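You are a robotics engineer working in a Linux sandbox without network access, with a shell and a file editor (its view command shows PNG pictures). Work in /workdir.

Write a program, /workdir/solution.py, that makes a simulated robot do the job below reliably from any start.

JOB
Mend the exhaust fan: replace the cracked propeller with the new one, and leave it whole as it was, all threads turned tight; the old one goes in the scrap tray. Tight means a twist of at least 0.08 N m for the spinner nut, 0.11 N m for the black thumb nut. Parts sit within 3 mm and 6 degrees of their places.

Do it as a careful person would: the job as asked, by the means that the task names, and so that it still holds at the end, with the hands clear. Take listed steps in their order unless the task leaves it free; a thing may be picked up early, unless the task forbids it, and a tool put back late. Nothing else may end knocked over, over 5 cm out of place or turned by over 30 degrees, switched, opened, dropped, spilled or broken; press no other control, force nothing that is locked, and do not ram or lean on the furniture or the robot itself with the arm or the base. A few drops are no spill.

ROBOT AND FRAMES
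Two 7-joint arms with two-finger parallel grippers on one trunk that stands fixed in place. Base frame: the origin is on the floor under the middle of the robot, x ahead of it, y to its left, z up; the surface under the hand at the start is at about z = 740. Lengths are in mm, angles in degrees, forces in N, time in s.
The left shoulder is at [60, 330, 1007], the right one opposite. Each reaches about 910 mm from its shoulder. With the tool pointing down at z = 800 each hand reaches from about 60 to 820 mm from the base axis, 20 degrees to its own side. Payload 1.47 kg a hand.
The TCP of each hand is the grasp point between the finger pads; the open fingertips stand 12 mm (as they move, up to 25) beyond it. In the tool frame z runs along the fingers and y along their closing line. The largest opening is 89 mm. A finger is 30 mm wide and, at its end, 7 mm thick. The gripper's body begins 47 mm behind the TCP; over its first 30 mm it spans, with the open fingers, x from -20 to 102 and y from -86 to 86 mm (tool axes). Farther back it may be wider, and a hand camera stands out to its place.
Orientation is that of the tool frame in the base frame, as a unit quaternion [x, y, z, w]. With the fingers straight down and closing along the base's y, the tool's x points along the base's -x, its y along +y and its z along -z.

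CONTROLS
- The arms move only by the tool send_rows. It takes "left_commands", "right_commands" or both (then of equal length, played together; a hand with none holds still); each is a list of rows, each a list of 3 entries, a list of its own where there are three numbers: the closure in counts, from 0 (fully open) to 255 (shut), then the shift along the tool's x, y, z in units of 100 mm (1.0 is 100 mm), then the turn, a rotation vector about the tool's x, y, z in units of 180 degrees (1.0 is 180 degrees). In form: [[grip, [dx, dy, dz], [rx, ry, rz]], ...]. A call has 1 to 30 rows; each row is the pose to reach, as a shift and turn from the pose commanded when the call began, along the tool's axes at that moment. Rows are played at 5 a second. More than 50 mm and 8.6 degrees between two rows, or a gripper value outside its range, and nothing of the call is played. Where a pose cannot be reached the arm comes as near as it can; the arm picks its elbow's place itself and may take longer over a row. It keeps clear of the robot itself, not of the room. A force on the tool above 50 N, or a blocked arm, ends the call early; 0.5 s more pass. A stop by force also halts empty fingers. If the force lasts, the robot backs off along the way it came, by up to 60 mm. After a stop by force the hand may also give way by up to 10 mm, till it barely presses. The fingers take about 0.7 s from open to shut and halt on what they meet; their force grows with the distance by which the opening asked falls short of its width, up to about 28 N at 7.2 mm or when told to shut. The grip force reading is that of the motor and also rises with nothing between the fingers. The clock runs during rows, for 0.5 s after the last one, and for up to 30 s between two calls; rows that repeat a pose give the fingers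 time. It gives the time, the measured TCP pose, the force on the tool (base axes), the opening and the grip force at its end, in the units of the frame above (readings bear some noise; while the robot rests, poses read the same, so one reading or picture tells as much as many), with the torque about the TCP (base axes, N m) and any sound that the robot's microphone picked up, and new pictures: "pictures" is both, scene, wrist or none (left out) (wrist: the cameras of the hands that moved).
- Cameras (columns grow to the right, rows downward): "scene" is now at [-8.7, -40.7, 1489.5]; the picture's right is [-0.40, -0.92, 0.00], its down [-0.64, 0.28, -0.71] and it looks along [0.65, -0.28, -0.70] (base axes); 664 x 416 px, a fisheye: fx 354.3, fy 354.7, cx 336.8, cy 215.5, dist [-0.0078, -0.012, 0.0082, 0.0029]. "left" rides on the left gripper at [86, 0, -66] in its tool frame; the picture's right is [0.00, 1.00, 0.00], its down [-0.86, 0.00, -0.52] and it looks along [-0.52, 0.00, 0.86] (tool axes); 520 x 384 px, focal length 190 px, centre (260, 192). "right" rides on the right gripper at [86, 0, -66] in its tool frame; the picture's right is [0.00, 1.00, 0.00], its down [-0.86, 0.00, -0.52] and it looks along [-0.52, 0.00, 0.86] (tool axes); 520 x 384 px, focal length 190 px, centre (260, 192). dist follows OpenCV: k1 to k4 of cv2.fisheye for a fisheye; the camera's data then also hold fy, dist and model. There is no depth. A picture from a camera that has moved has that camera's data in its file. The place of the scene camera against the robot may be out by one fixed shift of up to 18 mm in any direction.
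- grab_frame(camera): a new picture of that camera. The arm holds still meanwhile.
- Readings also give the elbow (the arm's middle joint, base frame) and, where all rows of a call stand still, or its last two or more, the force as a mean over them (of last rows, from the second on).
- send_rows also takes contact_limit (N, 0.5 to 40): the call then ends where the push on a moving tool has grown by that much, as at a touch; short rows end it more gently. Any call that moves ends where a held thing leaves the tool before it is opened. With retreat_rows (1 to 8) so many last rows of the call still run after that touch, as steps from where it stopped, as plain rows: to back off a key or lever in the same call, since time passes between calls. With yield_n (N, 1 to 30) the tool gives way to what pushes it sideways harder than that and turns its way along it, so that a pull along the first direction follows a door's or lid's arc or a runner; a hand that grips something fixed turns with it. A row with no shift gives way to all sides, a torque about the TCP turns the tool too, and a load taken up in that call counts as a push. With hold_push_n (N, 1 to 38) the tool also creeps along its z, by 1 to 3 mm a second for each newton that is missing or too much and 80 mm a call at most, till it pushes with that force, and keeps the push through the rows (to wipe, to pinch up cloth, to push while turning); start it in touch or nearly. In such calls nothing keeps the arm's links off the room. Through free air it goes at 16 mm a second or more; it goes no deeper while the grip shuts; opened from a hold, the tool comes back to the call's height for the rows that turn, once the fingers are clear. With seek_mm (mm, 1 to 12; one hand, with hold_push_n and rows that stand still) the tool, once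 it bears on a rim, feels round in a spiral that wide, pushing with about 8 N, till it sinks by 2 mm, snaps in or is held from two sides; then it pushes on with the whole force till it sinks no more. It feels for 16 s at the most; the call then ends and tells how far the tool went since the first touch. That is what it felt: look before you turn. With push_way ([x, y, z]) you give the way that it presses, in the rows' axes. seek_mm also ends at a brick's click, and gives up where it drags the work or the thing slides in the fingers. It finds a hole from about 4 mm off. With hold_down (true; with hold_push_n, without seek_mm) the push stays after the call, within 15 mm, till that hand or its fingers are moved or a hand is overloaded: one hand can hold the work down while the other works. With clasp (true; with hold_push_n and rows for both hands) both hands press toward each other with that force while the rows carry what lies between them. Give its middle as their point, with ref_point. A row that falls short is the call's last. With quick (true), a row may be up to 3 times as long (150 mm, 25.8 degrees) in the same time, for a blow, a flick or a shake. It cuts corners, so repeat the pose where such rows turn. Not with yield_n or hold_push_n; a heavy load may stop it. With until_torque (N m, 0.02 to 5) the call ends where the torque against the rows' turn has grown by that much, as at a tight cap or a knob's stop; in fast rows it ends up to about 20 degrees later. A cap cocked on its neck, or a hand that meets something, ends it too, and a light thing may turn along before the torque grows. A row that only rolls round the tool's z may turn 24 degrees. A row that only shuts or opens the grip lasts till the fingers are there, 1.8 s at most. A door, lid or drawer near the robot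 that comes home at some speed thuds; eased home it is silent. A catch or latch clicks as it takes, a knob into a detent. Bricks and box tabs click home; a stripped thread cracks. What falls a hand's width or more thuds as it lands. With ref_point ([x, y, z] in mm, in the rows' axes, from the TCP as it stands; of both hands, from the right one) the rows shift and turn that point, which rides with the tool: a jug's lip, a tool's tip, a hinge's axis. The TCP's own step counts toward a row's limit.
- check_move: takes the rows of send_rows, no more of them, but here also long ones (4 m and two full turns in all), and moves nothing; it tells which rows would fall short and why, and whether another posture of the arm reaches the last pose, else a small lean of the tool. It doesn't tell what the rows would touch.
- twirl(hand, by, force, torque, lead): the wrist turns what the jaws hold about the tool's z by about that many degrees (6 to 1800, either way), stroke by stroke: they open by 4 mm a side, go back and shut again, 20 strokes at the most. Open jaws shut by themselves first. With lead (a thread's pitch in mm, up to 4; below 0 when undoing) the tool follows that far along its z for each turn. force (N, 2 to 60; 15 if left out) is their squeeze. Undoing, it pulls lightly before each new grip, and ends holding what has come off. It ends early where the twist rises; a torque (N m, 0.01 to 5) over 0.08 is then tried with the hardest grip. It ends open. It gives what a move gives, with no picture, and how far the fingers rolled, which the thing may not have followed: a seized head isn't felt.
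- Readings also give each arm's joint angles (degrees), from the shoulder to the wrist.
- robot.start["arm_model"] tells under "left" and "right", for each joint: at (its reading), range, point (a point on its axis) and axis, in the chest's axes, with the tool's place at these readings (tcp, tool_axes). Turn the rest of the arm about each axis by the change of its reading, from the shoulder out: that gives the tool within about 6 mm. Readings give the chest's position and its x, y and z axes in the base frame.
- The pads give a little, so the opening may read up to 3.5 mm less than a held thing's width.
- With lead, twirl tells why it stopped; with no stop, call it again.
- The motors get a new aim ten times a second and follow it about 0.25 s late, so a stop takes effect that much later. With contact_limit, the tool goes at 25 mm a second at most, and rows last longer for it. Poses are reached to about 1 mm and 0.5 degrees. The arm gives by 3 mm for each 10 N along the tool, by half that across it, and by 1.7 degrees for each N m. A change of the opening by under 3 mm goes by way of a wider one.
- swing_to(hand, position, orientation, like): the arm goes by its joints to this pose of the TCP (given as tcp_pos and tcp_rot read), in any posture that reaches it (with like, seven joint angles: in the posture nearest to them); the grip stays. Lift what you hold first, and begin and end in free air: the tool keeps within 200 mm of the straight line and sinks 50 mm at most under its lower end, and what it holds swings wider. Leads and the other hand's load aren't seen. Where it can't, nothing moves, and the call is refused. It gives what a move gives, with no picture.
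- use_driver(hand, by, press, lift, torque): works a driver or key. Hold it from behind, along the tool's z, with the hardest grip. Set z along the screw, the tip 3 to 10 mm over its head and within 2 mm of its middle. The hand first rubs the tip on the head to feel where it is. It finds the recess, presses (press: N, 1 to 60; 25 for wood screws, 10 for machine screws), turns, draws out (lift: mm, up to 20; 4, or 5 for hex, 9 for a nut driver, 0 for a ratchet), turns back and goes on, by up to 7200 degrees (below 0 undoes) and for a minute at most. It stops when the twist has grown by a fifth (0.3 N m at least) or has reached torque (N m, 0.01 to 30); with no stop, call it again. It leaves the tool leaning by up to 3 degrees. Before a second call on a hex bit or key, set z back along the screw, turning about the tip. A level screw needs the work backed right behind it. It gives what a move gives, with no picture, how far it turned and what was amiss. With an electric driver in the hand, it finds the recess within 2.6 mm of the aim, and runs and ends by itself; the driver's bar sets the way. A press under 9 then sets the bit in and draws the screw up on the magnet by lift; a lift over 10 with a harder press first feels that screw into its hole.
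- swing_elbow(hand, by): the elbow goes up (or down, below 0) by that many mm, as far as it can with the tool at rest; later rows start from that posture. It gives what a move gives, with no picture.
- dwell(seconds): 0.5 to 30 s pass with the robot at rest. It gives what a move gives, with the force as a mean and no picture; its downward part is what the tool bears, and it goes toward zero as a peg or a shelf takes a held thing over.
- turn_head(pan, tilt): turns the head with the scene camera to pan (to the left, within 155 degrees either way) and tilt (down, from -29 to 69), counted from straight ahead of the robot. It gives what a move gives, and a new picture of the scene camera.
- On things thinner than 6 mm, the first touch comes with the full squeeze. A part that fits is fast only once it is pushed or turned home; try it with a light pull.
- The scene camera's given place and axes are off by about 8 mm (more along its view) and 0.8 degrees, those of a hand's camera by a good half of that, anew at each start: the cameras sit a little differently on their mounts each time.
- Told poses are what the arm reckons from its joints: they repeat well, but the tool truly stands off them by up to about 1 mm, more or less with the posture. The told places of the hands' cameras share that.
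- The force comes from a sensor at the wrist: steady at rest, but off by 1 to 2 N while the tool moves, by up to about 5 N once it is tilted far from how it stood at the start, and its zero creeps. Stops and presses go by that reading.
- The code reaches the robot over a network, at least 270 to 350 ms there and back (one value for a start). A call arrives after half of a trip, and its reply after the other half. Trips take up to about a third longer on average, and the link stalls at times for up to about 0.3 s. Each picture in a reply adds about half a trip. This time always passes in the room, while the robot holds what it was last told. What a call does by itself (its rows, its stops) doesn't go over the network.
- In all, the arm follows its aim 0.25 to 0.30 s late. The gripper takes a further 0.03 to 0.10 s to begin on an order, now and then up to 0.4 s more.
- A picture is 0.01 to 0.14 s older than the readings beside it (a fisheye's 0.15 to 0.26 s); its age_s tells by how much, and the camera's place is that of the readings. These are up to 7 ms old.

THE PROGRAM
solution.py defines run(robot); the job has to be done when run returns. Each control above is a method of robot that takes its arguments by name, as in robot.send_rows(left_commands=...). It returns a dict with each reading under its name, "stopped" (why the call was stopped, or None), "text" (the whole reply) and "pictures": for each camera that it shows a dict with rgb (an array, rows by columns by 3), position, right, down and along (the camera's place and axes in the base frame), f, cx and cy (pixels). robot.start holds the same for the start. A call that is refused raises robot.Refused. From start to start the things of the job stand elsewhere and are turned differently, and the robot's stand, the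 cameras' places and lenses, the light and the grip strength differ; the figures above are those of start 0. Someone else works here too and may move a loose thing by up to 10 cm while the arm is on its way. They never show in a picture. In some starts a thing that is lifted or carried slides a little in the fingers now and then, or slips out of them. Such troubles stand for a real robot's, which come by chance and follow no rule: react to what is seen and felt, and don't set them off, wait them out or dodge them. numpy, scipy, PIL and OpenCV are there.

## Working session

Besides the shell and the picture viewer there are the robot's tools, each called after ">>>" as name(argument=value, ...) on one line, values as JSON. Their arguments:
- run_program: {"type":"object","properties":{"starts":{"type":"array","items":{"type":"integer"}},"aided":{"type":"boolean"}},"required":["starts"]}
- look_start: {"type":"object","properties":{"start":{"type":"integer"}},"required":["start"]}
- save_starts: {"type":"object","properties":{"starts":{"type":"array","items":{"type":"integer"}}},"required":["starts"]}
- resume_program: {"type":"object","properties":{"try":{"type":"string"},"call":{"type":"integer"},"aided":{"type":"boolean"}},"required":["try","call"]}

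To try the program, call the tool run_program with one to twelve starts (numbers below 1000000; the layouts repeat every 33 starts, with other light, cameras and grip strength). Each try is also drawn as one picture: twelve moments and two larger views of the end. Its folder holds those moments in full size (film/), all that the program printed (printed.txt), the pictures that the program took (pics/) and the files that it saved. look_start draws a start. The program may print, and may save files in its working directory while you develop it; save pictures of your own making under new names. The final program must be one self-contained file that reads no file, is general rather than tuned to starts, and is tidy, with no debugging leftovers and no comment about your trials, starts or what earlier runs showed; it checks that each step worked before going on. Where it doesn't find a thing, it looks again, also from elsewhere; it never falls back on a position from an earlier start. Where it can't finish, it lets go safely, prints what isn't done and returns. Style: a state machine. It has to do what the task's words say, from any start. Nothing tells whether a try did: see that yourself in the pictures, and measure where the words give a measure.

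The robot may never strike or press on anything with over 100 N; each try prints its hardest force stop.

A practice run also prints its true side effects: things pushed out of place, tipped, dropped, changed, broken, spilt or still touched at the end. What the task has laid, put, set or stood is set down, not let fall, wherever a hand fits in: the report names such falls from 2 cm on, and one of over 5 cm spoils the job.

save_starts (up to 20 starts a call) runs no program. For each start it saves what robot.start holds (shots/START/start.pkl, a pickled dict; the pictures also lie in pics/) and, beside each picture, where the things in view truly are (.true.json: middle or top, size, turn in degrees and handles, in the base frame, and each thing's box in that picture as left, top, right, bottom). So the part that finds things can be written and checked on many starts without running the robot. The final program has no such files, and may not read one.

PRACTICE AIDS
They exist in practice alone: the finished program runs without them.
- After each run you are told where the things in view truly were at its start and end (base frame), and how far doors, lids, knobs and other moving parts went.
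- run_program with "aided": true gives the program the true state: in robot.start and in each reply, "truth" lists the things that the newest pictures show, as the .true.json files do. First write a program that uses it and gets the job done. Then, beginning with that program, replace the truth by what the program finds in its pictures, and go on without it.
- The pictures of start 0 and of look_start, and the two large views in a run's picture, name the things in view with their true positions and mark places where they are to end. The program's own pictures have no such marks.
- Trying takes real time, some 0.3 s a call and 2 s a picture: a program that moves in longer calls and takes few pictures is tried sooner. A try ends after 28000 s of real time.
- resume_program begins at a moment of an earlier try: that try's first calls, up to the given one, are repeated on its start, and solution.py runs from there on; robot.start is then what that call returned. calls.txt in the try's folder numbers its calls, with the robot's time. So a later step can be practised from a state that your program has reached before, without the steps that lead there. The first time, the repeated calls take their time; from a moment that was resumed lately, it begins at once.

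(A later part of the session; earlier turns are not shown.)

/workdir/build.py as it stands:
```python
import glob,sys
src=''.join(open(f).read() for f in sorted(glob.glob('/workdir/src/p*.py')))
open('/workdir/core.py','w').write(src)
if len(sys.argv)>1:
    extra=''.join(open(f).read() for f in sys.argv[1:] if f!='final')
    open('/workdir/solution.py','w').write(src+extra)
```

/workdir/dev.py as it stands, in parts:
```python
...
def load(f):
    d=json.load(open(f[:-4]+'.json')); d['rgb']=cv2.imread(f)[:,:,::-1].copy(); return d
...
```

>>> run_program(starts=[100,101,102,103,104,105,106,107,108,109,110,111])

```text
start 100: the program ran to its end; ended at 1069 s after 357 calls; force stops 0; side effects: none; picture: runs/022_start100/film.png
truly, at the start (base frame, mm): new propeller middle [427.0, -68.0, 753.0], turned -156.0 degrees; small wire guard middle [650.0, 90.0, 817.0], turned -90.0 degrees; spinner nut middle [650.0, 90.0, 801.0], turned -90.0 degrees; black thumb nut middle [564.0, 176.0, 810.0], turned -90.0 degrees; black thumb nut middle [736.0, 4.0, 810.0], turned -90.0 degrees; cracked propeller middle [650.0, 90.0, 780.0], turned -90.0 degrees; scrap top [757.0, -138.0, 744.0], turned -89.0 degrees; exhaust fan middle [650.0, 90.0, 776.0], turned -90.0 degrees
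truly, at the end (base frame, mm): new propeller middle [648.0, 92.0, 780.0], turned -180.0 degrees; small wire guard middle [648.0, 91.0, 817.0], turned -91.0 degrees; black thumb nut middle [563.0, 178.0, 810.0], turned 143.0 degrees; black thumb nut middle [733.0, 4.0, 810.0], turned -56.0 degrees; cracked propeller middle [757.0, -138.0, 757.0], turned -110.0 degrees; scrap top [757.0, -138.0, 744.0], turned -89.0 degrees; red cross screwdriver middle [500.0, -533.0, 811.0], turned -90.0 degrees; tool block middle [500.0, -535.0, 763.0], turned -90.0 degrees; pinion spindle middle [500.0, -630.0, 779.0], turned -90.0 degrees; worm gear middle [590.0, -590.0, 745.0], turned -92.0 degrees; parts block middle [500.0, -665.0, 750.0], turned -90.0 degrees; large spur gear middle [500.0, -690.0, 774.0], turned -90.0 degrees; worm shaft middle [690.0, -590.0, 759.0], turned -90.0 degrees; shaft rest middle [690.0, -590.0, 750.0], turned -90.0 degrees; yellow t-shirt middle [736.0, 501.0, 742.0], its own corners (two of the hem, then the upper outer ends) [[493.0, 651.0, 742.0], [517.0, 318.0, 742.0], [868.0, 257.0, 743.0], [833.0, 761.0, 743.0]], the middle of its top edge [938.0, 515.0, 742.0], 100% lying open
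Setback, trying to undo the thumb nuts: the thumb nut has left the fingers
The fan is mended.

start 101: the program ran to its end; ended at 890 s after 293 calls; force stops 0; side effects: none; picture: runs/022_start101/film.png
truly, at the start (base frame, mm): new propeller middle [433.0, -251.0, 753.0], turned -135.0 degrees; small wire guard middle [600.0, 40.0, 817.0], turned -90.0 degrees; spinner nut middle [600.0, 40.0, 801.0], turned -90.0 degrees; black thumb nut middle [514.0, 126.0, 810.0], turned -90.0 degrees; black thumb nut middle [686.0, -46.0, 810.0], turned -90.0 degrees; cracked propeller middle [600.0, 40.0, 780.0], turned -90.0 degrees; scrap top [674.0, -192.0, 744.0], turned 84.0 degrees; exhaust fan middle [600.0, 40.0, 776.0], turned -90.0 degrees; scrap tray middle [674.0, -192.0, 752.0], turned 84.0 degrees
truly, at the end (base frame, mm): new propeller middle [599.0, 40.0, 780.0], turned -91.0 degrees; small wire guard middle [600.0, 41.0, 817.0], turned -91.0 degrees; black thumb nut middle [514.0, 127.0, 810.0], turned 73.0 degrees; black thumb nut middle [684.0, -47.0, 810.0], turned 92.0 degrees; cracked propeller middle [674.0, -190.0, 757.0], turned -112.0 degrees; scrap top [674.0, -192.0, 744.0], turned 84.0 degrees; red cross screwdriver middle [450.0, -584.0, 811.0], turned -90.0 degrees; tool block middle [450.0, -585.0, 763.0], turned -90.0 degrees; pinion spindle middle [450.0, -680.0, 779.0], turned -90.0 degrees; worm gear middle [540.0, -640.0, 745.0], turned -92.0 degrees; yellow t-shirt middle [686.0, 451.0, 742.0], its own corners (two of the hem, then the upper outer ends) [[443.0, 601.0, 742.0], [467.0, 268.0, 742.0], [818.0, 207.0, 743.0], [783.0, 711.0, 743.0]], the middle of its top edge [888.0, 465.0, 742.0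], 100% lying open; parts block middle [450.0, -715.0, 750.0], turned -90.0 degrees; large spur gear middle [450.0, -740.0, 774.0], turned -90.0 degrees; worm shaft middle [640.0, -640.0, 759.0], turned -90.0 degrees; shaft rest middle [640.0, -640.0, 750.0], turned -90.0 degrees; scrap tray middle [674.0, -192.0, 752.0], turned 84.0 degrees
The fan is mended.

start 102: the program ran to its end; ended at 1057 s after 341 calls; force stops 0; side effects: none; picture: runs/022_start102/film.png
truly, at the start (base frame, mm): new propeller middle [486.0, -160.0, 753.0], turned -79.0 degrees; small wire guard middle [600.0, 90.0, 817.0], turned -90.0 degrees; spinner nut middle [600.0, 90.0, 801.0], turned -90.0 degrees; black thumb nut middle [514.0, 176.0, 810.0], turned -90.0 degrees; black thumb nut middle [686.0, 4.0, 810.0], turned -90.0 degrees; cracked propeller middle [600.0, 90.0, 780.0], turned -90.0 degrees; scrap top [716.0, -206.0, 744.0], turned -94.0 degrees; exhaust fan middle [600.0, 90.0, 776.0], turned -90.0 degrees; scrap tray middle [716.0, -206.0, 752.0], turned -94.0 degrees; yellow t-shirt middle [686.0, 501.0, 742.0], its own corners (two of the hem, then the upper outer ends) [[443.0, 651.0, 742.0], [467.0, 318.0, 742.0], [818.0, 257.0, 743.0], [783.0, 761.0, 743.0]], the middle of its top edge [888.0, 515.0, 742.0], 100% lying open; red cross screwdriver middle [450.0, -534.0, 811.0], turned -90.0 degrees
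truly, at the end (base frame, mm): new propeller middle [587.0, 97.0, 780.0], turned -89.0 degrees; small wire guard middle [586.0, 98.0, 817.0], turned -88.0 degrees; black thumb nut middle [499.0, 180.0, 810.0], turned 100.0 degrees; black thumb nut middle [676.0, 14.0, 810.0], turned -22.0 degrees; cracked propeller middle [715.0, -206.0, 757.0], turned -118.0 degrees; scrap top [716.0, -206.0, 744.0], turned -94.0 degrees; red cross screwdriver middle [450.0, -534.0, 811.0], turned -90.0 degrees; tool block middle [450.0, -535.0, 763.0], turned -90.0 degrees; pinion spindle middle [450.0, -630.0, 779.0], turned -90.0 degrees; worm gear middle [540.0, -590.0, 745.0], turned -92.0 degrees; parts block middle [450.0, -665.0, 750.0], turned -90.0 degrees; large spur gear middle [450.0, -690.0, 774.0], turned -90.0 degrees; worm shaft middle [640.0, -590.0, 759.0], turned -90.0 degrees; yellow t-shirt middle [686.0, 501.0, 742.0], its own corners (two of the hem, then the upper outer ends) [[443.0, 651.0, 742.0], [467.0, 318.0, 742.0], [818.0, 257.0, 743.0], [783.0, 761.0, 743.0]], the middle of its top edge [888.0, 515.0, 742.0], 100% lying open; shaft rest middle [640.0, -590.0, 750.0], turned -90.0 degrees; exhaust fan middle [587.0, 97.0, 776.0], turned -88.0 degrees
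The fan is mended.

start 103: the program ran to its end; ended at 1010 s after 314 calls; force stops 0; side effects: none; picture: runs/022_start103/film.png
truly, at the start (base frame, mm): new propeller middle [418.0, -132.0, 753.0], turned -97.0 degrees; small wire guard middle [650.0, 90.0, 817.0], turned -90.0 degrees; spinner nut middle [650.0, 90.0, 801.0], turned -90.0 degrees; black thumb nut middle [564.0, 176.0, 810.0], turned -90.0 degrees; black thumb nut middle [736.0, 4.0, 810.0], turned -90.0 degrees; cracked propeller middle [650.0, 90.0, 780.0], turned -90.0 degrees; scrap top [755.0, -188.0, 744.0], turned -85.0 degrees; exhaust fan middle [650.0, 90.0, 776.0], turned -90.0 degrees; scrap tray middle [755.0, -188.0, 752.0], turned -85.0 degrees; red cross screwdriver middle [500.0, -533.0, 811.0], turned -90.0 degrees
truly, at the end (base frame, mm): new propeller middle [647.0, 89.0, 780.0], turned -90.0 degrees; small wire guard middle [647.0, 89.0, 817.0], turned -90.0 degrees; black thumb nut middle [562.0, 176.0, 810.0], turned 93.0 degrees; black thumb nut middle [732.0, 2.0, 810.0], turned -116.0 degrees; cracked propeller middle [755.0, -188.0, 757.0], turned -114.0 degrees; scrap top [755.0, -188.0, 744.0], turned -85.0 degrees; red cross screwdriver middle [500.0, -533.0, 811.0], turned -90.0 degrees; tool block middle [500.0, -535.0, 763.0], turned -90.0 degrees; pinion spindle middle [500.0, -630.0, 779.0], turned -90.0 degrees; worm gear middle [590.0, -590.0, 745.0], turned -92.0 degrees; parts block middle [500.0, -665.0, 750.0], turned -90.0 degrees; large spur gear middle [500.0, -690.0, 774.0], turned -90.0 degrees; worm shaft middle [690.0, -590.0, 759.0], turned -90.0 degrees; shaft rest middle [690.0, -590.0, 750.0], turned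 -90.0 degrees; yellow t-shirt middle [736.0, 501.0, 742.0], its own corners (two of the hem, then the upper outer ends) [[493.0, 651.0, 742.0], [517.0, 318.0, 742.0], [868.0, 257.0, 743.0], [833.0, 761.0, 743.0]], the middle of its top edge [938.0, 515.0, 742.0], 100% lying open
The fan is mended.

start 104: the program ran to its end; ended at 1031 s after 332 calls; force stops 0; side effects: none; picture: runs/022_start104/film.png
truly, at the start (base frame, mm): new propeller middle [486.0, -168.0, 753.0], turned 120.0 degrees; small wire guard middle [650.0, 90.0, 817.0], turned -90.0 degrees; spinner nut middle [650.0, 90.0, 801.0], turned -90.0 degrees; black thumb nut middle [564.0, 176.0, 810.0], turned -90.0 degrees; black thumb nut middle [736.0, 4.0, 810.0], turned -90.0 degrees; cracked propeller middle [650.0, 90.0, 780.0], turned -90.0 degrees; scrap top [742.0, -210.0, 744.0], turned -93.0 degrees; red cross screwdriver middle [500.0, -533.0, 811.0], turned -90.0 degrees; exhaust fan middle [650.0, 90.0, 776.0], turned -90.0 degrees; scrap tray middle [742.0, -210.0, 752.0], turned -93.0 degrees
truly, at the end (base frame, mm): new propeller middle [646.0, 92.0, 780.0], turned 90.0 degrees; small wire guard middle [646.0, 92.0, 817.0], turned -90.0 degrees; black thumb nut middle [560.0, 178.0, 810.0], turned 91.0 degrees; black thumb nut middle [733.0, 6.0, 810.0], turned -15.0 degrees; cracked propeller middle [742.0, -209.0, 757.0], turned -116.0 degrees; scrap top [742.0, -210.0, 744.0], turned -93.0 degrees; red cross screwdriver middle [500.0, -533.0, 811.0], turned -90.0 degrees; tool block middle [500.0, -535.0, 763.0], turned -90.0 degrees; pinion spindle middle [500.0, -630.0, 779.0], turned -90.0 degrees; worm gear middle [590.0,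 -590.0, 745.0], turned -92.0 degrees; parts block middle [500.0, -665.0, 750.0], turned -90.0 degrees; large spur gear middle [500.0, -690.0, 774.0], turned -90.0 degrees; worm shaft middle [690.0, -590.0, 759.0], turned -90.0 degrees; shaft rest middle [690.0, -590.0, 750.0], turned -90.0 degrees; yellow t-shirt middle [736.0, 501.0, 742.0], its own corners (two of the hem, then the upper outer ends) [[493.0, 651.0, 742.0], [517.0, 318.0, 742.0], [868.0, 257.0, 743.0], [833.0, 761.0, 743.0]], the middle of its top edge [938.0, 515.0, 742.0], 100% lying open
Setback, trying to undo the spinner nut: the spinner nut has left the fingers
Setback, trying to put the guard back: the guard has left the fingers
The fan is mended.

start 105: the program ran to its end; ended at 878 s after 280 calls; force stops 0; side effects: none; picture: runs/022_start105/film.png
truly, at the start (base frame, mm): new propeller middle [362.0, -107.0, 753.0], turned -76.0 degrees; small wire guard middle [600.0, 140.0, 817.0], turned -90.0 degrees; spinner nut middle [600.0, 140.0, 801.0], turned -90.0 degrees; black thumb nut middle [514.0, 226.0, 810.0], turned -90.0 degrees; black thumb nut middle [686.0, 54.0, 810.0], turned -90.0 degrees; cracked propeller middle [600.0, 140.0, 780.0], turned -90.0 degrees; scrap top [730.0, -131.0, 744.0], turned -90.0 degrees; exhaust fan middle [600.0, 140.0, 776.0], turned -90.0 degrees; red cross screwdriver middle [450.0, -484.0, 811.0], turned -90.0 degrees
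truly, at the end (base frame, mm): new propeller middle [600.0, 142.0, 780.0], turned -90.0 degrees; small wire guard middle [601.0, 142.0, 817.0], turned -90.0 degrees; black thumb nut middle [514.0, 228.0, 810.0], turned 78.0 degrees; black thumb nut middle [686.0, 56.0, 810.0], turned 101.0 degrees; cracked propeller middle [730.0, -131.0, 757.0], turned -114.0 degrees; scrap top [730.0, -131.0, 744.0], turned -90.0 degrees; red cross screwdriver middle [450.0, -484.0, 811.0], turned -90.0 degrees; tool block middle [450.0, -485.0, 763.0], turned -90.0 degrees; pinion spindle middle [450.0, -580.0, 779.0], turned -90.0 degrees; worm gear middle [540.0, -540.0, 745.0], turned -92.0 degrees; parts block middle [450.0, -615.0, 750.0], turned -90.0 degrees; large spur gear middle [450.0, -640.0, 774.0], turned -90.0 degrees; worm shaft middle [640.0, -540.0, 759.0], turned -90.0 degrees; shaft rest middle [640.0, -540.0, 750.0], turned -90.0 degrees; exhaust fan middle [600.0, 142.0, 776.0], turned -90.0 degrees; lid screw middle [450.0, -730.0, 761.0], turned -90.0 degrees
The fan is mended.

start 106: the program ran to its end; ended at 994 s after 313 calls; force stops 0; side effects: none; picture: runs/022_start106/film.png
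truly, at the start (base frame, mm): new propeller middle [426.0, -34.0, 753.0], turned -83.0 degrees; small wire guard middle [650.0, 90.0, 817.0], turned -90.0 degrees; spinner nut middle [650.0, 90.0, 801.0], turned -90.0 degrees; black thumb nut middle [564.0, 176.0, 810.0], turned -90.0 degrees; black thumb nut middle [736.0, 4.0, 810.0], turned -90.0 degrees; cracked propeller middle [650.0, 90.0, 780.0], turned -90.0 degrees; scrap top [728.0, -170.0, 744.0], turned -77.0 degrees; exhaust fan middle [650.0, 90.0, 776.0], turned -90.0 degrees; scrap tray middle [728.0, -170.0, 752.0], turned -77.0 degrees; red cross screwdriver middle [500.0, -534.0, 811.0], turned -90.0 degrees
truly, at the end (base frame, mm): new propeller middle [644.0, 91.0, 780.0], turned -92.0 degrees; small wire guard middle [645.0, 91.0, 817.0], turned -89.0 degrees; black thumb nut middle [557.0, 176.0, 810.0], turned 98.0 degrees; black thumb nut middle [732.0, 7.0, 810.0], turned -91.0 degrees; cracked propeller middle [729.0, -170.0, 757.0], turned -112.0 degrees; scrap top [728.0, -170.0, 744.0], turned -77.0 degrees; red cross screwdriver middle [500.0, -534.0, 811.0], turned -90.0 degrees; tool block middle [500.0, -535.0, 763.0], turned -90.0 degrees; pinion spindle middle [500.0, -630.0, 779.0], turned -90.0 degrees; worm gear middle [590.0, -590.0, 745.0], turned -92.0 degrees; parts block middle [500.0, -665.0, 750.0], turned -90.0 degrees; large spur gear middle [500.0, -690.0, 774.0], turned -90.0 degrees; worm shaft middle [690.0, -591.0, 759.0], turned -90.0 degrees; shaft rest middle [690.0, -590.0, 750.0], turned -90.0 degrees; yellow t-shirt middle [736.0, 500.0, 742.0], its own corners (two of the hem, then the upper outer ends) [[493.0, 650.0, 742.0], [517.0, 318.0,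 742.0], [868.0, 257.0, 743.0], [833.0, 760.0, 743.0]], the middle of its top edge [939.0, 515.0, 742.0], 100% lying open
The fan is mended.

start 107: the program ran to its end; ended at 917 s after 289 calls; force stops 0; side effects: none; picture: runs/022_start107/film.png
truly, at the start (base frame, mm): new propeller middle [401.0, -193.0, 753.0], turned 24.0 degrees; small wire guard middle [600.0, 40.0, 817.0], turned -90.0 degrees; spinner nut middle [600.0, 40.0, 801.0], turned -90.0 degrees; black thumb nut middle [514.0, 126.0, 810.0], turned -90.0 degrees; cracked propeller middle [600.0, 40.0, 780.0], turned -90.0 degrees; scrap top [696.0, -231.0, 744.0], turned -84.0 degrees; scrap tray middle [696.0, -231.0, 752.0], turned -84.0 degrees; exhaust fan middle [600.0, 40.0, 776.0], turned -90.0 degrees; red cross screwdriver middle [450.0, -584.0, 811.0], turned -90.0 degrees; tool block middle [450.0, -585.0, 763.0], turned -90.0 degrees
truly, at the end (base frame, mm): new propeller middle [601.0, 40.0, 780.0], turned 0.0 degrees; small wire guard middle [601.0, 39.0, 817.0], turned -90.0 degrees; black thumb nut middle [515.0, 125.0, 810.0], turned 98.0 degrees; black thumb nut middle [687.0, -47.0, 810.0], turned 90.0 degrees; cracked propeller middle [697.0, -231.0, 757.0], turned -116.0 degrees; scrap top [696.0, -231.0, 744.0], turned -84.0 degrees; red cross screwdriver middle [450.0, -584.0, 811.0], turned -90.0 degrees; tool block middle [450.0, -585.0, 763.0], turned -90.0 degrees; pinion spindle middle [450.0, -680.0, 779.0], turned -90.0 degrees; worm gear middle [540.0, -640.0, 745.0], turned -92.0 degrees; yellow t-shirt middle [686.0, 451.0, 742.0], its own corners (two of the hem, then the upper outer ends) [[443.0, 601.0, 742.0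], [467.0, 268.0, 742.0], [818.0, 207.0, 743.0], [783.0, 711.0, 743.0]], the middle of its top edge [888.0, 465.0, 742.0], 100% lying open; parts block middle [450.0, -715.0, 750.0], turned -90.0 degrees; large spur gear middle [450.0, -740.0, 774.0], turned -90.0 degrees; worm shaft middle [640.0, -640.0, 759.0], turned -90.0 degrees; shaft rest middle [640.0, -640.0, 750.0], turned -90.0 degrees; scrap tray middle [696.0, -231.0, 752.0], turned -84.0 degrees
The fan is mended.

start 108: the program ran to its end; ended at 1138 s after 350 calls; force stops 0; side effects: none; picture: runs/022_start108/film.png
truly, at the start (base frame, mm): new propeller middle [526.0, -297.0, 753.0], turned 174.0 degrees; small wire guard middle [650.0, -10.0, 817.0], turned -90.0 degrees; spinner nut middle [650.0, -10.0, 801.0], turned -90.0 degrees; black thumb nut middle [564.0, 76.0, 810.0], turned -90.0 degrees; black thumb nut middle [736.0, -96.0, 810.0], turned -90.0 degrees; cracked propeller middle [650.0, -10.0, 780.0], turned -90.0 degrees; scrap top [772.0, -250.0, 744.0], turned -90.0 degrees; exhaust fan middle [650.0, -10.0, 776.0], turned -90.0 degrees
truly, at the end (base frame, mm): new propeller middle [651.0, -11.0, 780.0], turned -176.0 degrees; small wire guard middle [643.0, -21.0, 817.0], turned -91.0 degrees; spinner nut middle [651.0, -12.0, 801.0], turned 131.0 degrees; black thumb nut middle [565.0, 75.0, 810.0], turned 81.0 degrees; cracked propeller middle [773.0, -249.0, 757.0], turned -112.0 degrees; scrap top [772.0, -250.0, 744.0], turned -90.0 degrees; red cross screwdriver middle [500.0, -633.0, 811.0], turned -90.0 degrees; tool block middle [500.0, -635.0, 763.0], turned -90.0 degrees; yellow t-shirt middle [736.0, 401.0, 742.0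], its own corners (two of the hem, then the upper outer ends) [[493.0, 551.0, 742.0], [517.0, 218.0, 742.0], [868.0, 157.0, 743.0], [833.0, 661.0, 743.0]], the middle of its top edge [938.0, 415.0, 742.0], 100% lying open; worm gear middle [590.0, -690.0, 745.0], turned -92.0 degrees
Setback, trying to check the mended fan: the guard does not show at its place
Setback, trying to check the mended fan: the guard does not show at its place
Setback, trying to check the mended fan: the guard does not show at its place
Setback, trying to check the mended fan: the guard does not show at its place
Setback, trying to check the mended fan: the guard does not show at its place
Setback, trying to check the mended fan: the guard does not show at its place
Setback, trying to check the mended fan: the guard does not show at its place
Setback, trying to check the mended fan: the guard does not show at its place
Setback, trying to check the mended fan: the guard does not show at its place
Setback, trying to check the mended fan: the guard does not show at its place
Setback, trying to check the mended fan: the guard does not show at its place
Not done: check the mended fan

start 109: the program ran to its end; ended at 968 s after 312 calls; force stops 0; side effects: none; picture: runs/022_start109/film.png
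truly, at the start (base frame, mm): new propeller middle [459.0, -182.0, 753.0], turned -96.0 degrees; small wire guard middle [650.0, 90.0, 817.0], turned -90.0 degrees; spinner nut middle [650.0, 90.0, 801.0], turned -90.0 degrees; black thumb nut middle [564.0, 176.0, 810.0], turned -90.0 degrees; black thumb nut middle [736.0, 4.0, 810.0], turned -90.0 degrees; cracked propeller middle [650.0, 90.0, 780.0], turned -90.0 degrees; scrap top [735.0, -190.0, 744.0], turned -85.0 degrees; exhaust fan middle [650.0, 90.0, 776.0], turned -90.0 degrees
truly, at the end (base frame, mm): new propeller middle [645.0, 92.0, 780.0], turned -90.0 degrees; small wire guard middle [645.0, 92.0, 817.0], turned -90.0 degrees; black thumb nut middle [560.0, 179.0, 810.0], turned 92.0 degrees; black thumb nut middle [730.0, 5.0, 810.0], turned -108.0 degrees; cracked propeller middle [735.0, -190.0, 757.0], turned -114.0 degrees; scrap top [735.0, -190.0, 744.0], turned -85.0 degrees; red cross screwdriver middle [500.0, -533.0, 811.0], turned -90.0 degrees; tool block middle [500.0, -535.0, 763.0], turned -90.0 degrees; worm gear middle [590.0, -590.0, 745.0], turned -92.0 degrees; parts block middle [500.0, -665.0, 750.0], turned -90.0 degrees; large spur gear middle [500.0, -690.0, 774.0], turned -90.0 degrees; worm shaft middle [690.0, -590.0, 759.0], turned -90.0 degrees; shaft rest middle [690.0, -590.0, 750.0], turned -90.0 degrees; yellow t-shirt middle [736.0, 501.0, 742.0], its own corners (two of the hem, then the upper outer ends) [[493.0, 651.0, 742.0], [517.0, 318.0, 742.0], [868.0, 257.0, 743.0], [833.0, 761.0, 743.0]], the middle of its top edge [938.0, 515.0, 742.0], 100% lying open
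The fan is mended.

start 110: the program ran to its end; ended at 995 s after 319 calls; force stops 0; side effects: none; picture: runs/022_start110/film.png
truly, at the start (base frame, mm): new propeller middle [517.0, -196.0, 753.0], turned 8.0 degrees; small wire guard middle [650.0, 90.0, 817.0], turned -90.0 degrees; black thumb nut middle [564.0, 176.0, 810.0], turned -90.0 degrees; black thumb nut middle [736.0, 4.0, 810.0], turned -90.0 degrees; cracked propeller middle [650.0, 90.0, 780.0], turned -90.0 degrees; scrap top [766.0, -181.0, 744.0], turned -86.0 degrees; exhaust fan middle [650.0, 90.0, 776.0], turned -90.0 degrees
truly, at the end (base frame, mm): new propeller middle [646.0, 91.0, 780.0], turned 0.0 degrees; small wire guard middle [647.0, 91.0, 817.0], turned -91.0 degrees; black thumb nut middle [561.0, 178.0, 810.0], turned 110.0 degrees; black thumb nut middle [731.0, 4.0, 810.0], turned -122.0 degrees; cracked propeller middle [767.0, -181.0, 757.0], turned -114.0 degrees; scrap top [766.0, -181.0, 744.0], turned -86.0 degrees; red cross screwdriver middle [500.0, -533.0, 811.0], turned -90.0 degrees; tool block middle [500.0, -535.0, 763.0], turned -90.0 degrees; worm gear middle [590.0, -590.0, 745.0], turned -92.0 degrees; parts block middle [500.0, -665.0, 750.0], turned -90.0 degrees; large spur gear middle [500.0, -690.0, 774.0], turned -90.0 degrees; worm shaft middle [690.0, -590.0, 759.0], turned -90.0 degrees; shaft rest middle [690.0, -590.0, 750.0], turned -90.0 degrees; yellow t-shirt middle [736.0, 501.0, 742.0], its own corners (two of the hem, then the upper outer ends) [[493.0, 651.0, 742.0], [517.0, 318.0, 742.0], [868.0, 257.0, 743.0], [833.0, 761.0, 743.0]], the middle of its top edge [938.0, 515.0, 742.0], 100%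 lying open
The fan is mended.

start 111: the program ran to its end; ended at 999 s after 311 calls; force stops 0; side effects: none; picture: runs/022_start111/film.png
truly, at the start (base frame, mm): new propeller middle [511.0, -315.0, 753.0], turned 64.0 degrees; small wire guard middle [650.0, -10.0, 817.0], turned -90.0 degrees; spinner nut middle [650.0, -10.0, 801.0], turned -90.0 degrees; black thumb nut middle [564.0, 76.0, 810.0], turned -90.0 degrees; black thumb nut middle [736.0, -96.0, 810.0], turned -90.0 degrees; cracked propeller middle [650.0, -10.0, 780.0], turned -90.0 degrees; scrap top [752.0, -259.0, 744.0], turned -86.0 degrees; exhaust fan middle [650.0, -10.0, 776.0], turned -90.0 degrees
truly, at the end (base frame, mm): new propeller middle [650.0, -11.0, 780.0], turned 91.0 degrees; small wire guard middle [650.0, -11.0, 817.0], turned -90.0 degrees; black thumb nut middle [565.0, 75.0, 810.0], turned 96.0 degrees; cracked propeller middle [752.0, -258.0, 757.0], turned -113.0 degrees; scrap top [752.0, -259.0, 744.0], turned -86.0 degrees; red cross screwdriver middle [500.0, -633.0, 811.0], turned -90.0 degrees; tool block middle [500.0, -635.0, 763.0], turned -90.0 degrees; yellow t-shirt middle [736.0, 401.0, 742.0], its own corners (two of the hem, then the upper outer ends) [[493.0, 551.0, 742.0], [517.0, 218.0, 742.0], [868.0, 157.0, 743.0], [833.0, 661.0, 743.0]], the middle of its top edge [938.0, 415.0, 742.0], 100% lying open
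The fan is mended.
```

```bash
cd /workdir && ls runs/022_start108 runs/022_start108/film | head -40; ls runs/022_start108/pics | grep png | tr '\n' ' '; head -c 1500 runs/022_start108/calls.txt
```

```text
runs/022_start108:
calls.txt
film
film.png
pics
printed.txt
solution.py

runs/022_start108/film:
00_0s.png
01_37s.png
02_78s.png
03_139s.png
04_203s.png
05_289s.png
06_389s.png
07_534s.png
08_698s.png
09_862s.png
10_1010s.png
11_1138s.png
000_left.png 000_right.png 000_scene.png 004_scene.png 005_left.png 007_left.png 008_left.png 010_left.png 047_scene.png 052_left.png 056_right.png 057_right.png 059_right.png 060_right.png 117_scene.png 121_right.png 122_right.png 128_scene.png 132_right.png 133_right.png 134_right.png 163_scene.png 167_right.png 168_right.png 169_right.png 175_right.png 179_right.png 180_right.png 182_right.png 183_right.png 184_right.png 189_right.png 195_right.png 196_right.png 197_right.png 198_right.png 204_right.png 235_right.png 236_right.png 237_right.png 238_right.png 239_right.png 240_right.png 241_right.png 242_right.png 248_right.png 258_right.png 261_left.png 262_left.png 263_left.png 268_left.png 311_right.png 312_right.png 313_right.png 315_right.png 320_right.png 380_right.png 382_right.png 384_right.png 387_right.png 389_right.png 391_right.png 393_right.png 395_right.png 397_right.png 399_right.png 402_right.png 1 3.9 s swing_to
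2 7.7 s swing_to
3 9.1 s turn_head
4 14.7 s send_rows
5 19.2 s send_rows
6 23.7 s send_rows
7 29.0 s send_rows
8 31.6 s send_rows
9 33.0 s send_rows
10 36.8 s send_rows
11 38.7 s send_rows
12 41.8 s send_rows
13 45.5 s send_rows
14 49.2 s send_rows
15 53.0 s send_rows
16 56.5 s send_rows
17 60.2 s send_rows
18 63.9 s send_rows
19 67.6 s send_rows
20 71.1 s send_rows
21 74.8 s send_rows
22 78.4 s send_rows
23 82.1 s send_rows
24 85.5 s send_rows
25 89.3 s send_rows
26 93.4 s send_rows
27 97.1 s send_rows
28 101.4 s send_rows
29 105.2 s send_rows
30 109.3 s send_rows
31 111.0 s send_rows
32 112.4 s turn_head
33 117.5 s send_rows
34 121.0 s send_rows
35 122.8 s send_rows
36 124.7 s send_rows
37 127.4 s send_rows
38 129.3 s swing_to
39 134.7 s send_rows
40 139.2 s send_rows
41 143.7 s send_rows
42 148.6 s send_rows
43 150.8 s send_rows
44 152.3 s send_rows
45 156.0 s send_rows
46 157.7 s send_rows
47 161.4 s send_rows
48 164.2 s send_rows
49 168.4 s send_rows
50 171.2 s send_rows
51 175.4 s send_rows
52 178.1 s send_rows
53 182.2 s send_rows
54 185.0 s send_rows
55 189.1 s send_rows
56 191.8 s send_rows
57 196.2 s send_rows
58 198.9 s send_rows
59 202.9 s send_rows
60 205.8 s send_rows
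61 209.9 s send_rows
62 212.6 s send_rows
63 216.7 s send_rows
64 219.6 s send_rows
65 224.0 s send_rows
66 226.8 s send_rows
67 230.9 s send_rows
68 233.6 s send_rows
69 237.7 s send_rows
70 240.6 s send_rows
71 244.7 s send_rows
72 247.6 s send_rows
73 251.7 s send_rows
74 254.4 
```

View /workdir/runs/022_start108/film.png

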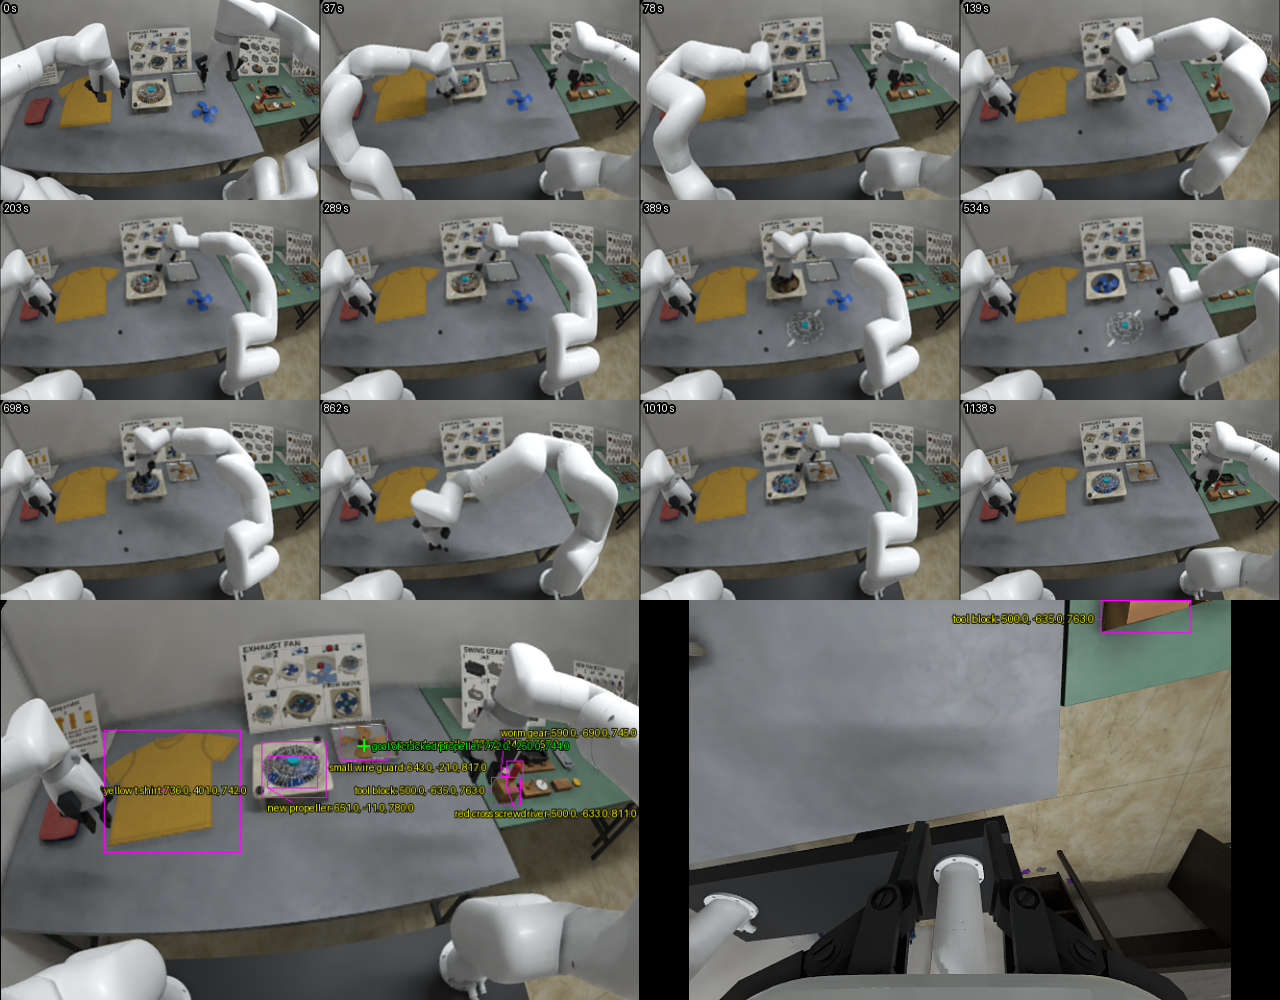

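```bash
cd /workdir && python3 - <<'E'
import cv2,numpy as np
ims=[]
for n in ['235_right','238_right','239_right','240_right','241_right','242_right','248_right','258_right','261_left','268_left','315_right','380_right']:
    im=cv2.imread(f'runs/022_start108/pics/{n}.png'); cv2.putText(im,n,(5,20),0,0.6,(0,0,255),2); ims.append(im)
cv2.imwrite('v/a.png',np.vstack([np.hstack(ims[i:i+3]) for i in range(0,12,3)]))
E
awk '$1>=222 && $1<=275' runs/022_start108/calls.txt | awk '{printf "%s:%s:%s ", $1,$2,$4}'; python3 - <<'E'
import json
for n in ['242_right','248_right','258_right']:
    print(n, {k:v for k,v in json.load(open(f'/workdir/runs/022_start108/pics/{n}.json')).items()})
E
```

```text
222:722.0:send_rows 223:723.7:send_rows 224:727.3:send_rows 225:732.0:send_rows 226:734.4:send_rows 227:740.9:send_rows 228:745.8:send_rows 229:749.5:send_rows 230:753.6:send_rows 231:757.3:send_rows 232:760.8:send_rows 233:764.5:send_rows 234:768.0:send_rows 235:771.8:send_rows 236:775.3:send_rows 237:779.0:send_rows 238:782.5:send_rows 239:786.3:send_rows 240:789.9:send_rows 241:793.6:send_rows 242:799.9:send_rows 243:803.6:send_rows 244:810.8:send_rows 245:815.7:send_rows 246:818.3:send_rows 247:820.5:send_rows 248:822.4:send_rows 249:824.1:send_rows 250:825.8:send_rows 251:827.6:send_rows 252:829.4:send_rows 253:831.3:send_rows 254:833.0:send_rows 255:834.7:send_rows 256:836.5:send_rows 257:838.2:send_rows 258:840.0:send_rows 259:841.5:send_rows 260:843.6:send_rows 261:845.5:send_rows 262:848.2:send_rows 263:850.9:swing_to 264:856.7:send_rows 265:859.3:send_rows 266:862.5:send_rows 267:865.7:send_rows 268:867.4:send_rows 269:870.5:send_rows 270:872.2:send_rows 271:873.9:send_rows 272:879.6:send_rows 273:882.7:send_rows 274:885.5:send_rows 275:889.8:send_rows 242_right {'position':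 [534.4, 11.3, 883.5], 'right': [0.6813, -0.732, -0.0022], 'down': [-0.6264, -0.5846, 0.5157], 'along': [-0.3787, -0.3499, -0.8568], 'f': 189.7, 'cx': 260.0, 'cy': 192.0, 'age_s': 0.075}
248_right {'position': [713.1, 50.0, 947.0], 'right': [0.6995, -0.7147, -0.0005], 'down': [-0.6109, -0.5983, 0.5187], 'along': [-0.3709, -0.3625, -0.855], 'f': 189.7, 'cx': 260.0, 'cy': 192.0, 'age_s': 0.091}
258_right {'position': [706.9, 39.0, 962.1], 'right': [0.6936, -0.7204, -0.0036], 'down': [-0.614, -0.5938, 0.5201], 'along': [-0.3768, -0.3584, -0.8541], 'f': 189.7, 'cx': 260.0, 'cy': 192.0, 'age_s': 0.095}
```

View /workdir/v/a.png

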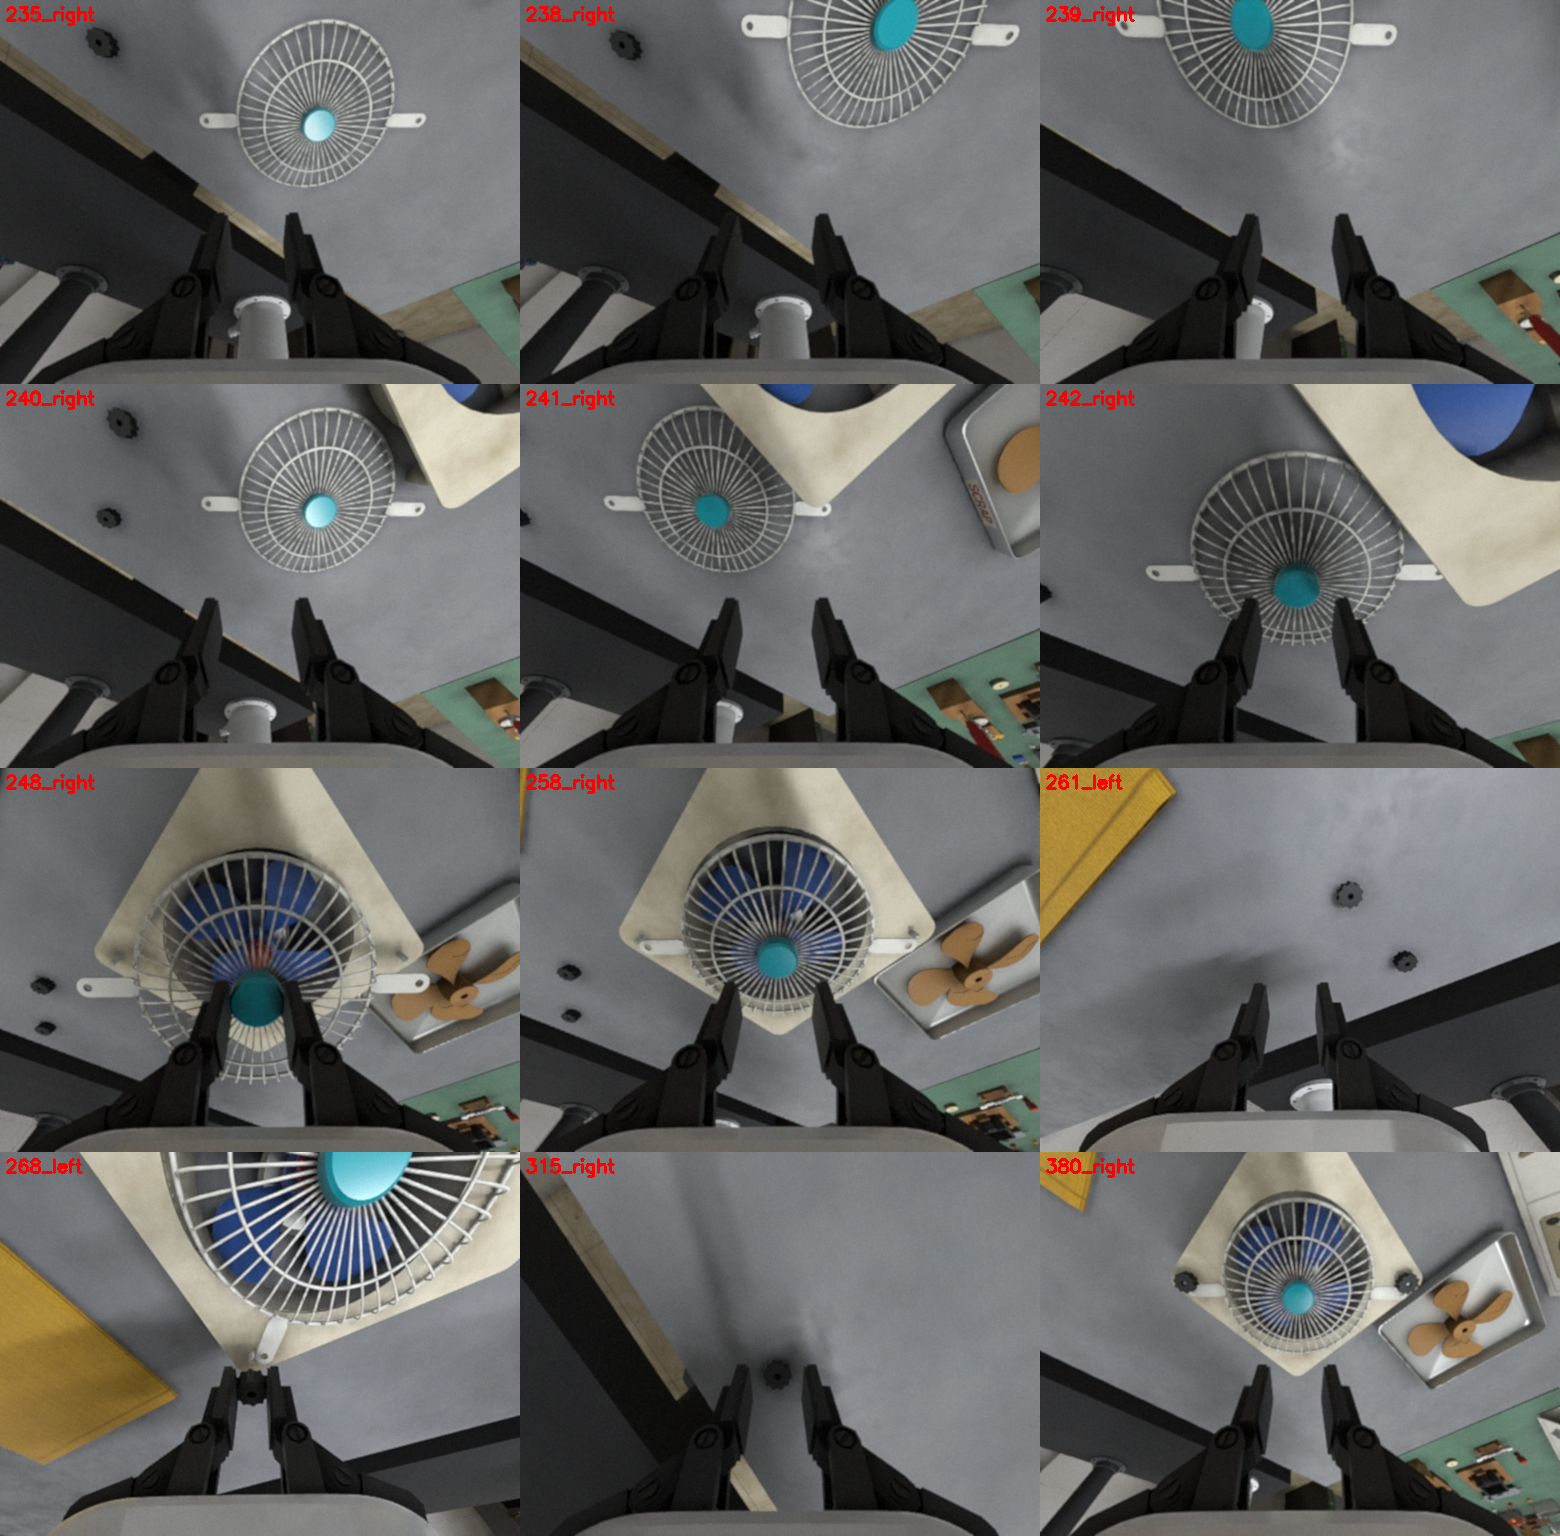

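```bash
cd /workdir && cp solution.py final_v1.py && cp -r src src_v4 && cat pk.py ex9.py | head -120; python3 build.py devlog.py
```

```text
# light pickles: views without their float pictures
import pickle,core,numpy as np
from samples import *
def strip(name):
    D=pickle.load(open(f'/tmp/{name}.pkl','rb'))
    for s in D:
        s['kind']=s['kind'].name; s.pop('infos',None)
        for v in s.get('views',[])+s.get('wide',[])+([s['view']] if 'view' in s else []): v.__dict__.pop('rgb',None)
        if s.get('fan'): s['fan']=(s['fan'].point,s['fan'].yaw)
    pickle.dump(D,open(f'/workdir/v/{name}.pkl','wb'))
def get(name):
    D=pickle.load(open(f'/workdir/v/{name}.pkl','rb'))
    for s in D:
        s['kind']=KINDS[s['kind']][1]
        if s.get('fan'): s['fan']=Spot(*s['fan'])
    return D
def live(v):
    w=View(v.picture,v.told_position,v.told_axes,v.grey); w.position,w.axes=v.position,v.axes; return w
if __name__=='__main__':
    for n in 'SNH': strip(n)

# ===== experiment: flipped nut, check_move, side views
def resumed(robot):
    robot = _Robot(robot)
    s = dict(robot.start); s['pictures'] = {h: robot.grab_frame(camera=h)['pictures'][h] for h in ('left', 'right')}
    robot.start = s
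    return robot
def run(robot):
    robot = resumed(robot)
    job = Job(robot); job.survey()
    nut = job.nuts[0]; nut.place, nut.spot = Place.TABLE, Spot(np.array([396., 71, 740]))
    try: job.put_on_nut(nut); print('tight', nut.tight)
    except Exception as e: print(repr(e)); L(traceback.format_exc())
```

>>> run_program(starts=[108,102], aided=true)

```text
start 108: the program ran to its end; ended at 1032 s after 320 calls; force stops 0; side effects: none; picture: runs/023_start108/film.png
truly, at the start (base frame, mm): new propeller middle [526.0, -297.0, 753.0], turned 174.0 degrees; small wire guard middle [650.0, -10.0, 817.0], turned -90.0 degrees; spinner nut middle [650.0, -10.0, 801.0], turned -90.0 degrees; black thumb nut middle [564.0, 76.0, 810.0], turned -90.0 degrees; black thumb nut middle [736.0, -96.0, 810.0], turned -90.0 degrees; cracked propeller middle [650.0, -10.0, 780.0], turned -90.0 degrees; scrap top [772.0, -250.0, 744.0], turned -90.0 degrees; exhaust fan middle [650.0, -10.0, 776.0], turned -90.0 degrees
truly, at the end (base frame, mm): new propeller middle [650.0, -12.0, 780.0], turned -179.0 degrees; small wire guard middle [650.0, -12.0, 817.0], turned -91.0 degrees; black thumb nut middle [564.0, 75.0, 810.0], turned 90.0 degrees; cracked propeller middle [772.0, -249.0, 757.0], turned -112.0 degrees; scrap top [772.0, -250.0, 744.0], turned -90.0 degrees; red cross screwdriver middle [500.0, -633.0, 811.0], turned -90.0 degrees; tool block middle [500.0, -635.0, 763.0], turned -90.0 degrees; yellow t-shirt middle [736.0, 401.0, 742.0], its own corners (two of the hem, then the upper outer ends) [[493.0, 551.0, 742.0], [517.0, 218.0, 742.0], [868.0, 157.0, 743.0], [833.0, 661.0, 743.0]], the middle of its top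 edge [938.0, 415.0, 742.0], 100% lying open
The fan is mended.
calls 320 clock 1031.5

start 102: the program ran to its end; ended at 995 s after 326 calls; force stops 0; side effects: none; picture: runs/023_start102/film.png
truly, at the start (base frame, mm): new propeller middle [486.0, -160.0, 753.0], turned -79.0 degrees; small wire guard middle [600.0, 90.0, 817.0], turned -90.0 degrees; spinner nut middle [600.0, 90.0, 801.0], turned -90.0 degrees; black thumb nut middle [514.0, 176.0, 810.0], turned -90.0 degrees; black thumb nut middle [686.0, 4.0, 810.0], turned -90.0 degrees; cracked propeller middle [600.0, 90.0, 780.0], turned -90.0 degrees; scrap top [716.0, -206.0, 744.0], turned -94.0 degrees; exhaust fan middle [600.0, 90.0, 776.0], turned -90.0 degrees; scrap tray middle [716.0, -206.0, 752.0], turned -94.0 degrees; yellow t-shirt middle [686.0, 501.0, 742.0], its own corners (two of the hem, then the upper outer ends) [[443.0, 651.0, 742.0], [467.0, 318.0, 742.0], [818.0, 257.0, 743.0], [783.0, 761.0, 743.0]], the middle of its top edge [888.0, 515.0, 742.0], 100% lying open; red cross screwdriver middle [450.0, -534.0, 811.0], turned -90.0 degrees
truly, at the end (base frame, mm): new propeller middle [596.0, 92.0, 780.0], turned -91.0 degrees; small wire guard middle [597.0, 92.0, 817.0], turned -90.0 degrees; black thumb nut middle [510.0, 178.0, 810.0], turned 94.0 degrees; black thumb nut middle [682.0, 5.0, 810.0], turned -126.0 degrees; cracked propeller middle [716.0, -205.0, 757.0], turned -117.0 degrees; scrap top [716.0, -206.0, 744.0], turned -94.0 degrees; red cross screwdriver middle [450.0, -534.0, 811.0], turned -90.0 degrees; tool block middle [450.0, -535.0, 763.0], turned -90.0 degrees; pinion spindle middle [450.0, -630.0, 779.0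], turned -90.0 degrees; worm gear middle [540.0, -590.0, 745.0], turned -92.0 degrees; parts block middle [450.0, -665.0, 750.0], turned -90.0 degrees; large spur gear middle [450.0, -690.0, 774.0], turned -90.0 degrees; worm shaft middle [640.0, -590.0, 759.0], turned -90.0 degrees; yellow t-shirt middle [686.0, 501.0, 742.0], its own corners (two of the hem, then the upper outer ends) [[443.0, 651.0, 742.0], [467.0, 318.0, 742.0], [818.0, 257.0, 743.0], [783.0, 761.0, 743.0]], the middle of its top edge [888.0, 515.0, 742.0], 100% lying open; shaft rest middle [640.0, -590.0, 750.0], turned -90.0 degrees; exhaust fan middle [596.0, 91.0, 776.0], turned -90.0 degrees
The fan is mended.
calls 326 clock 994.7
```

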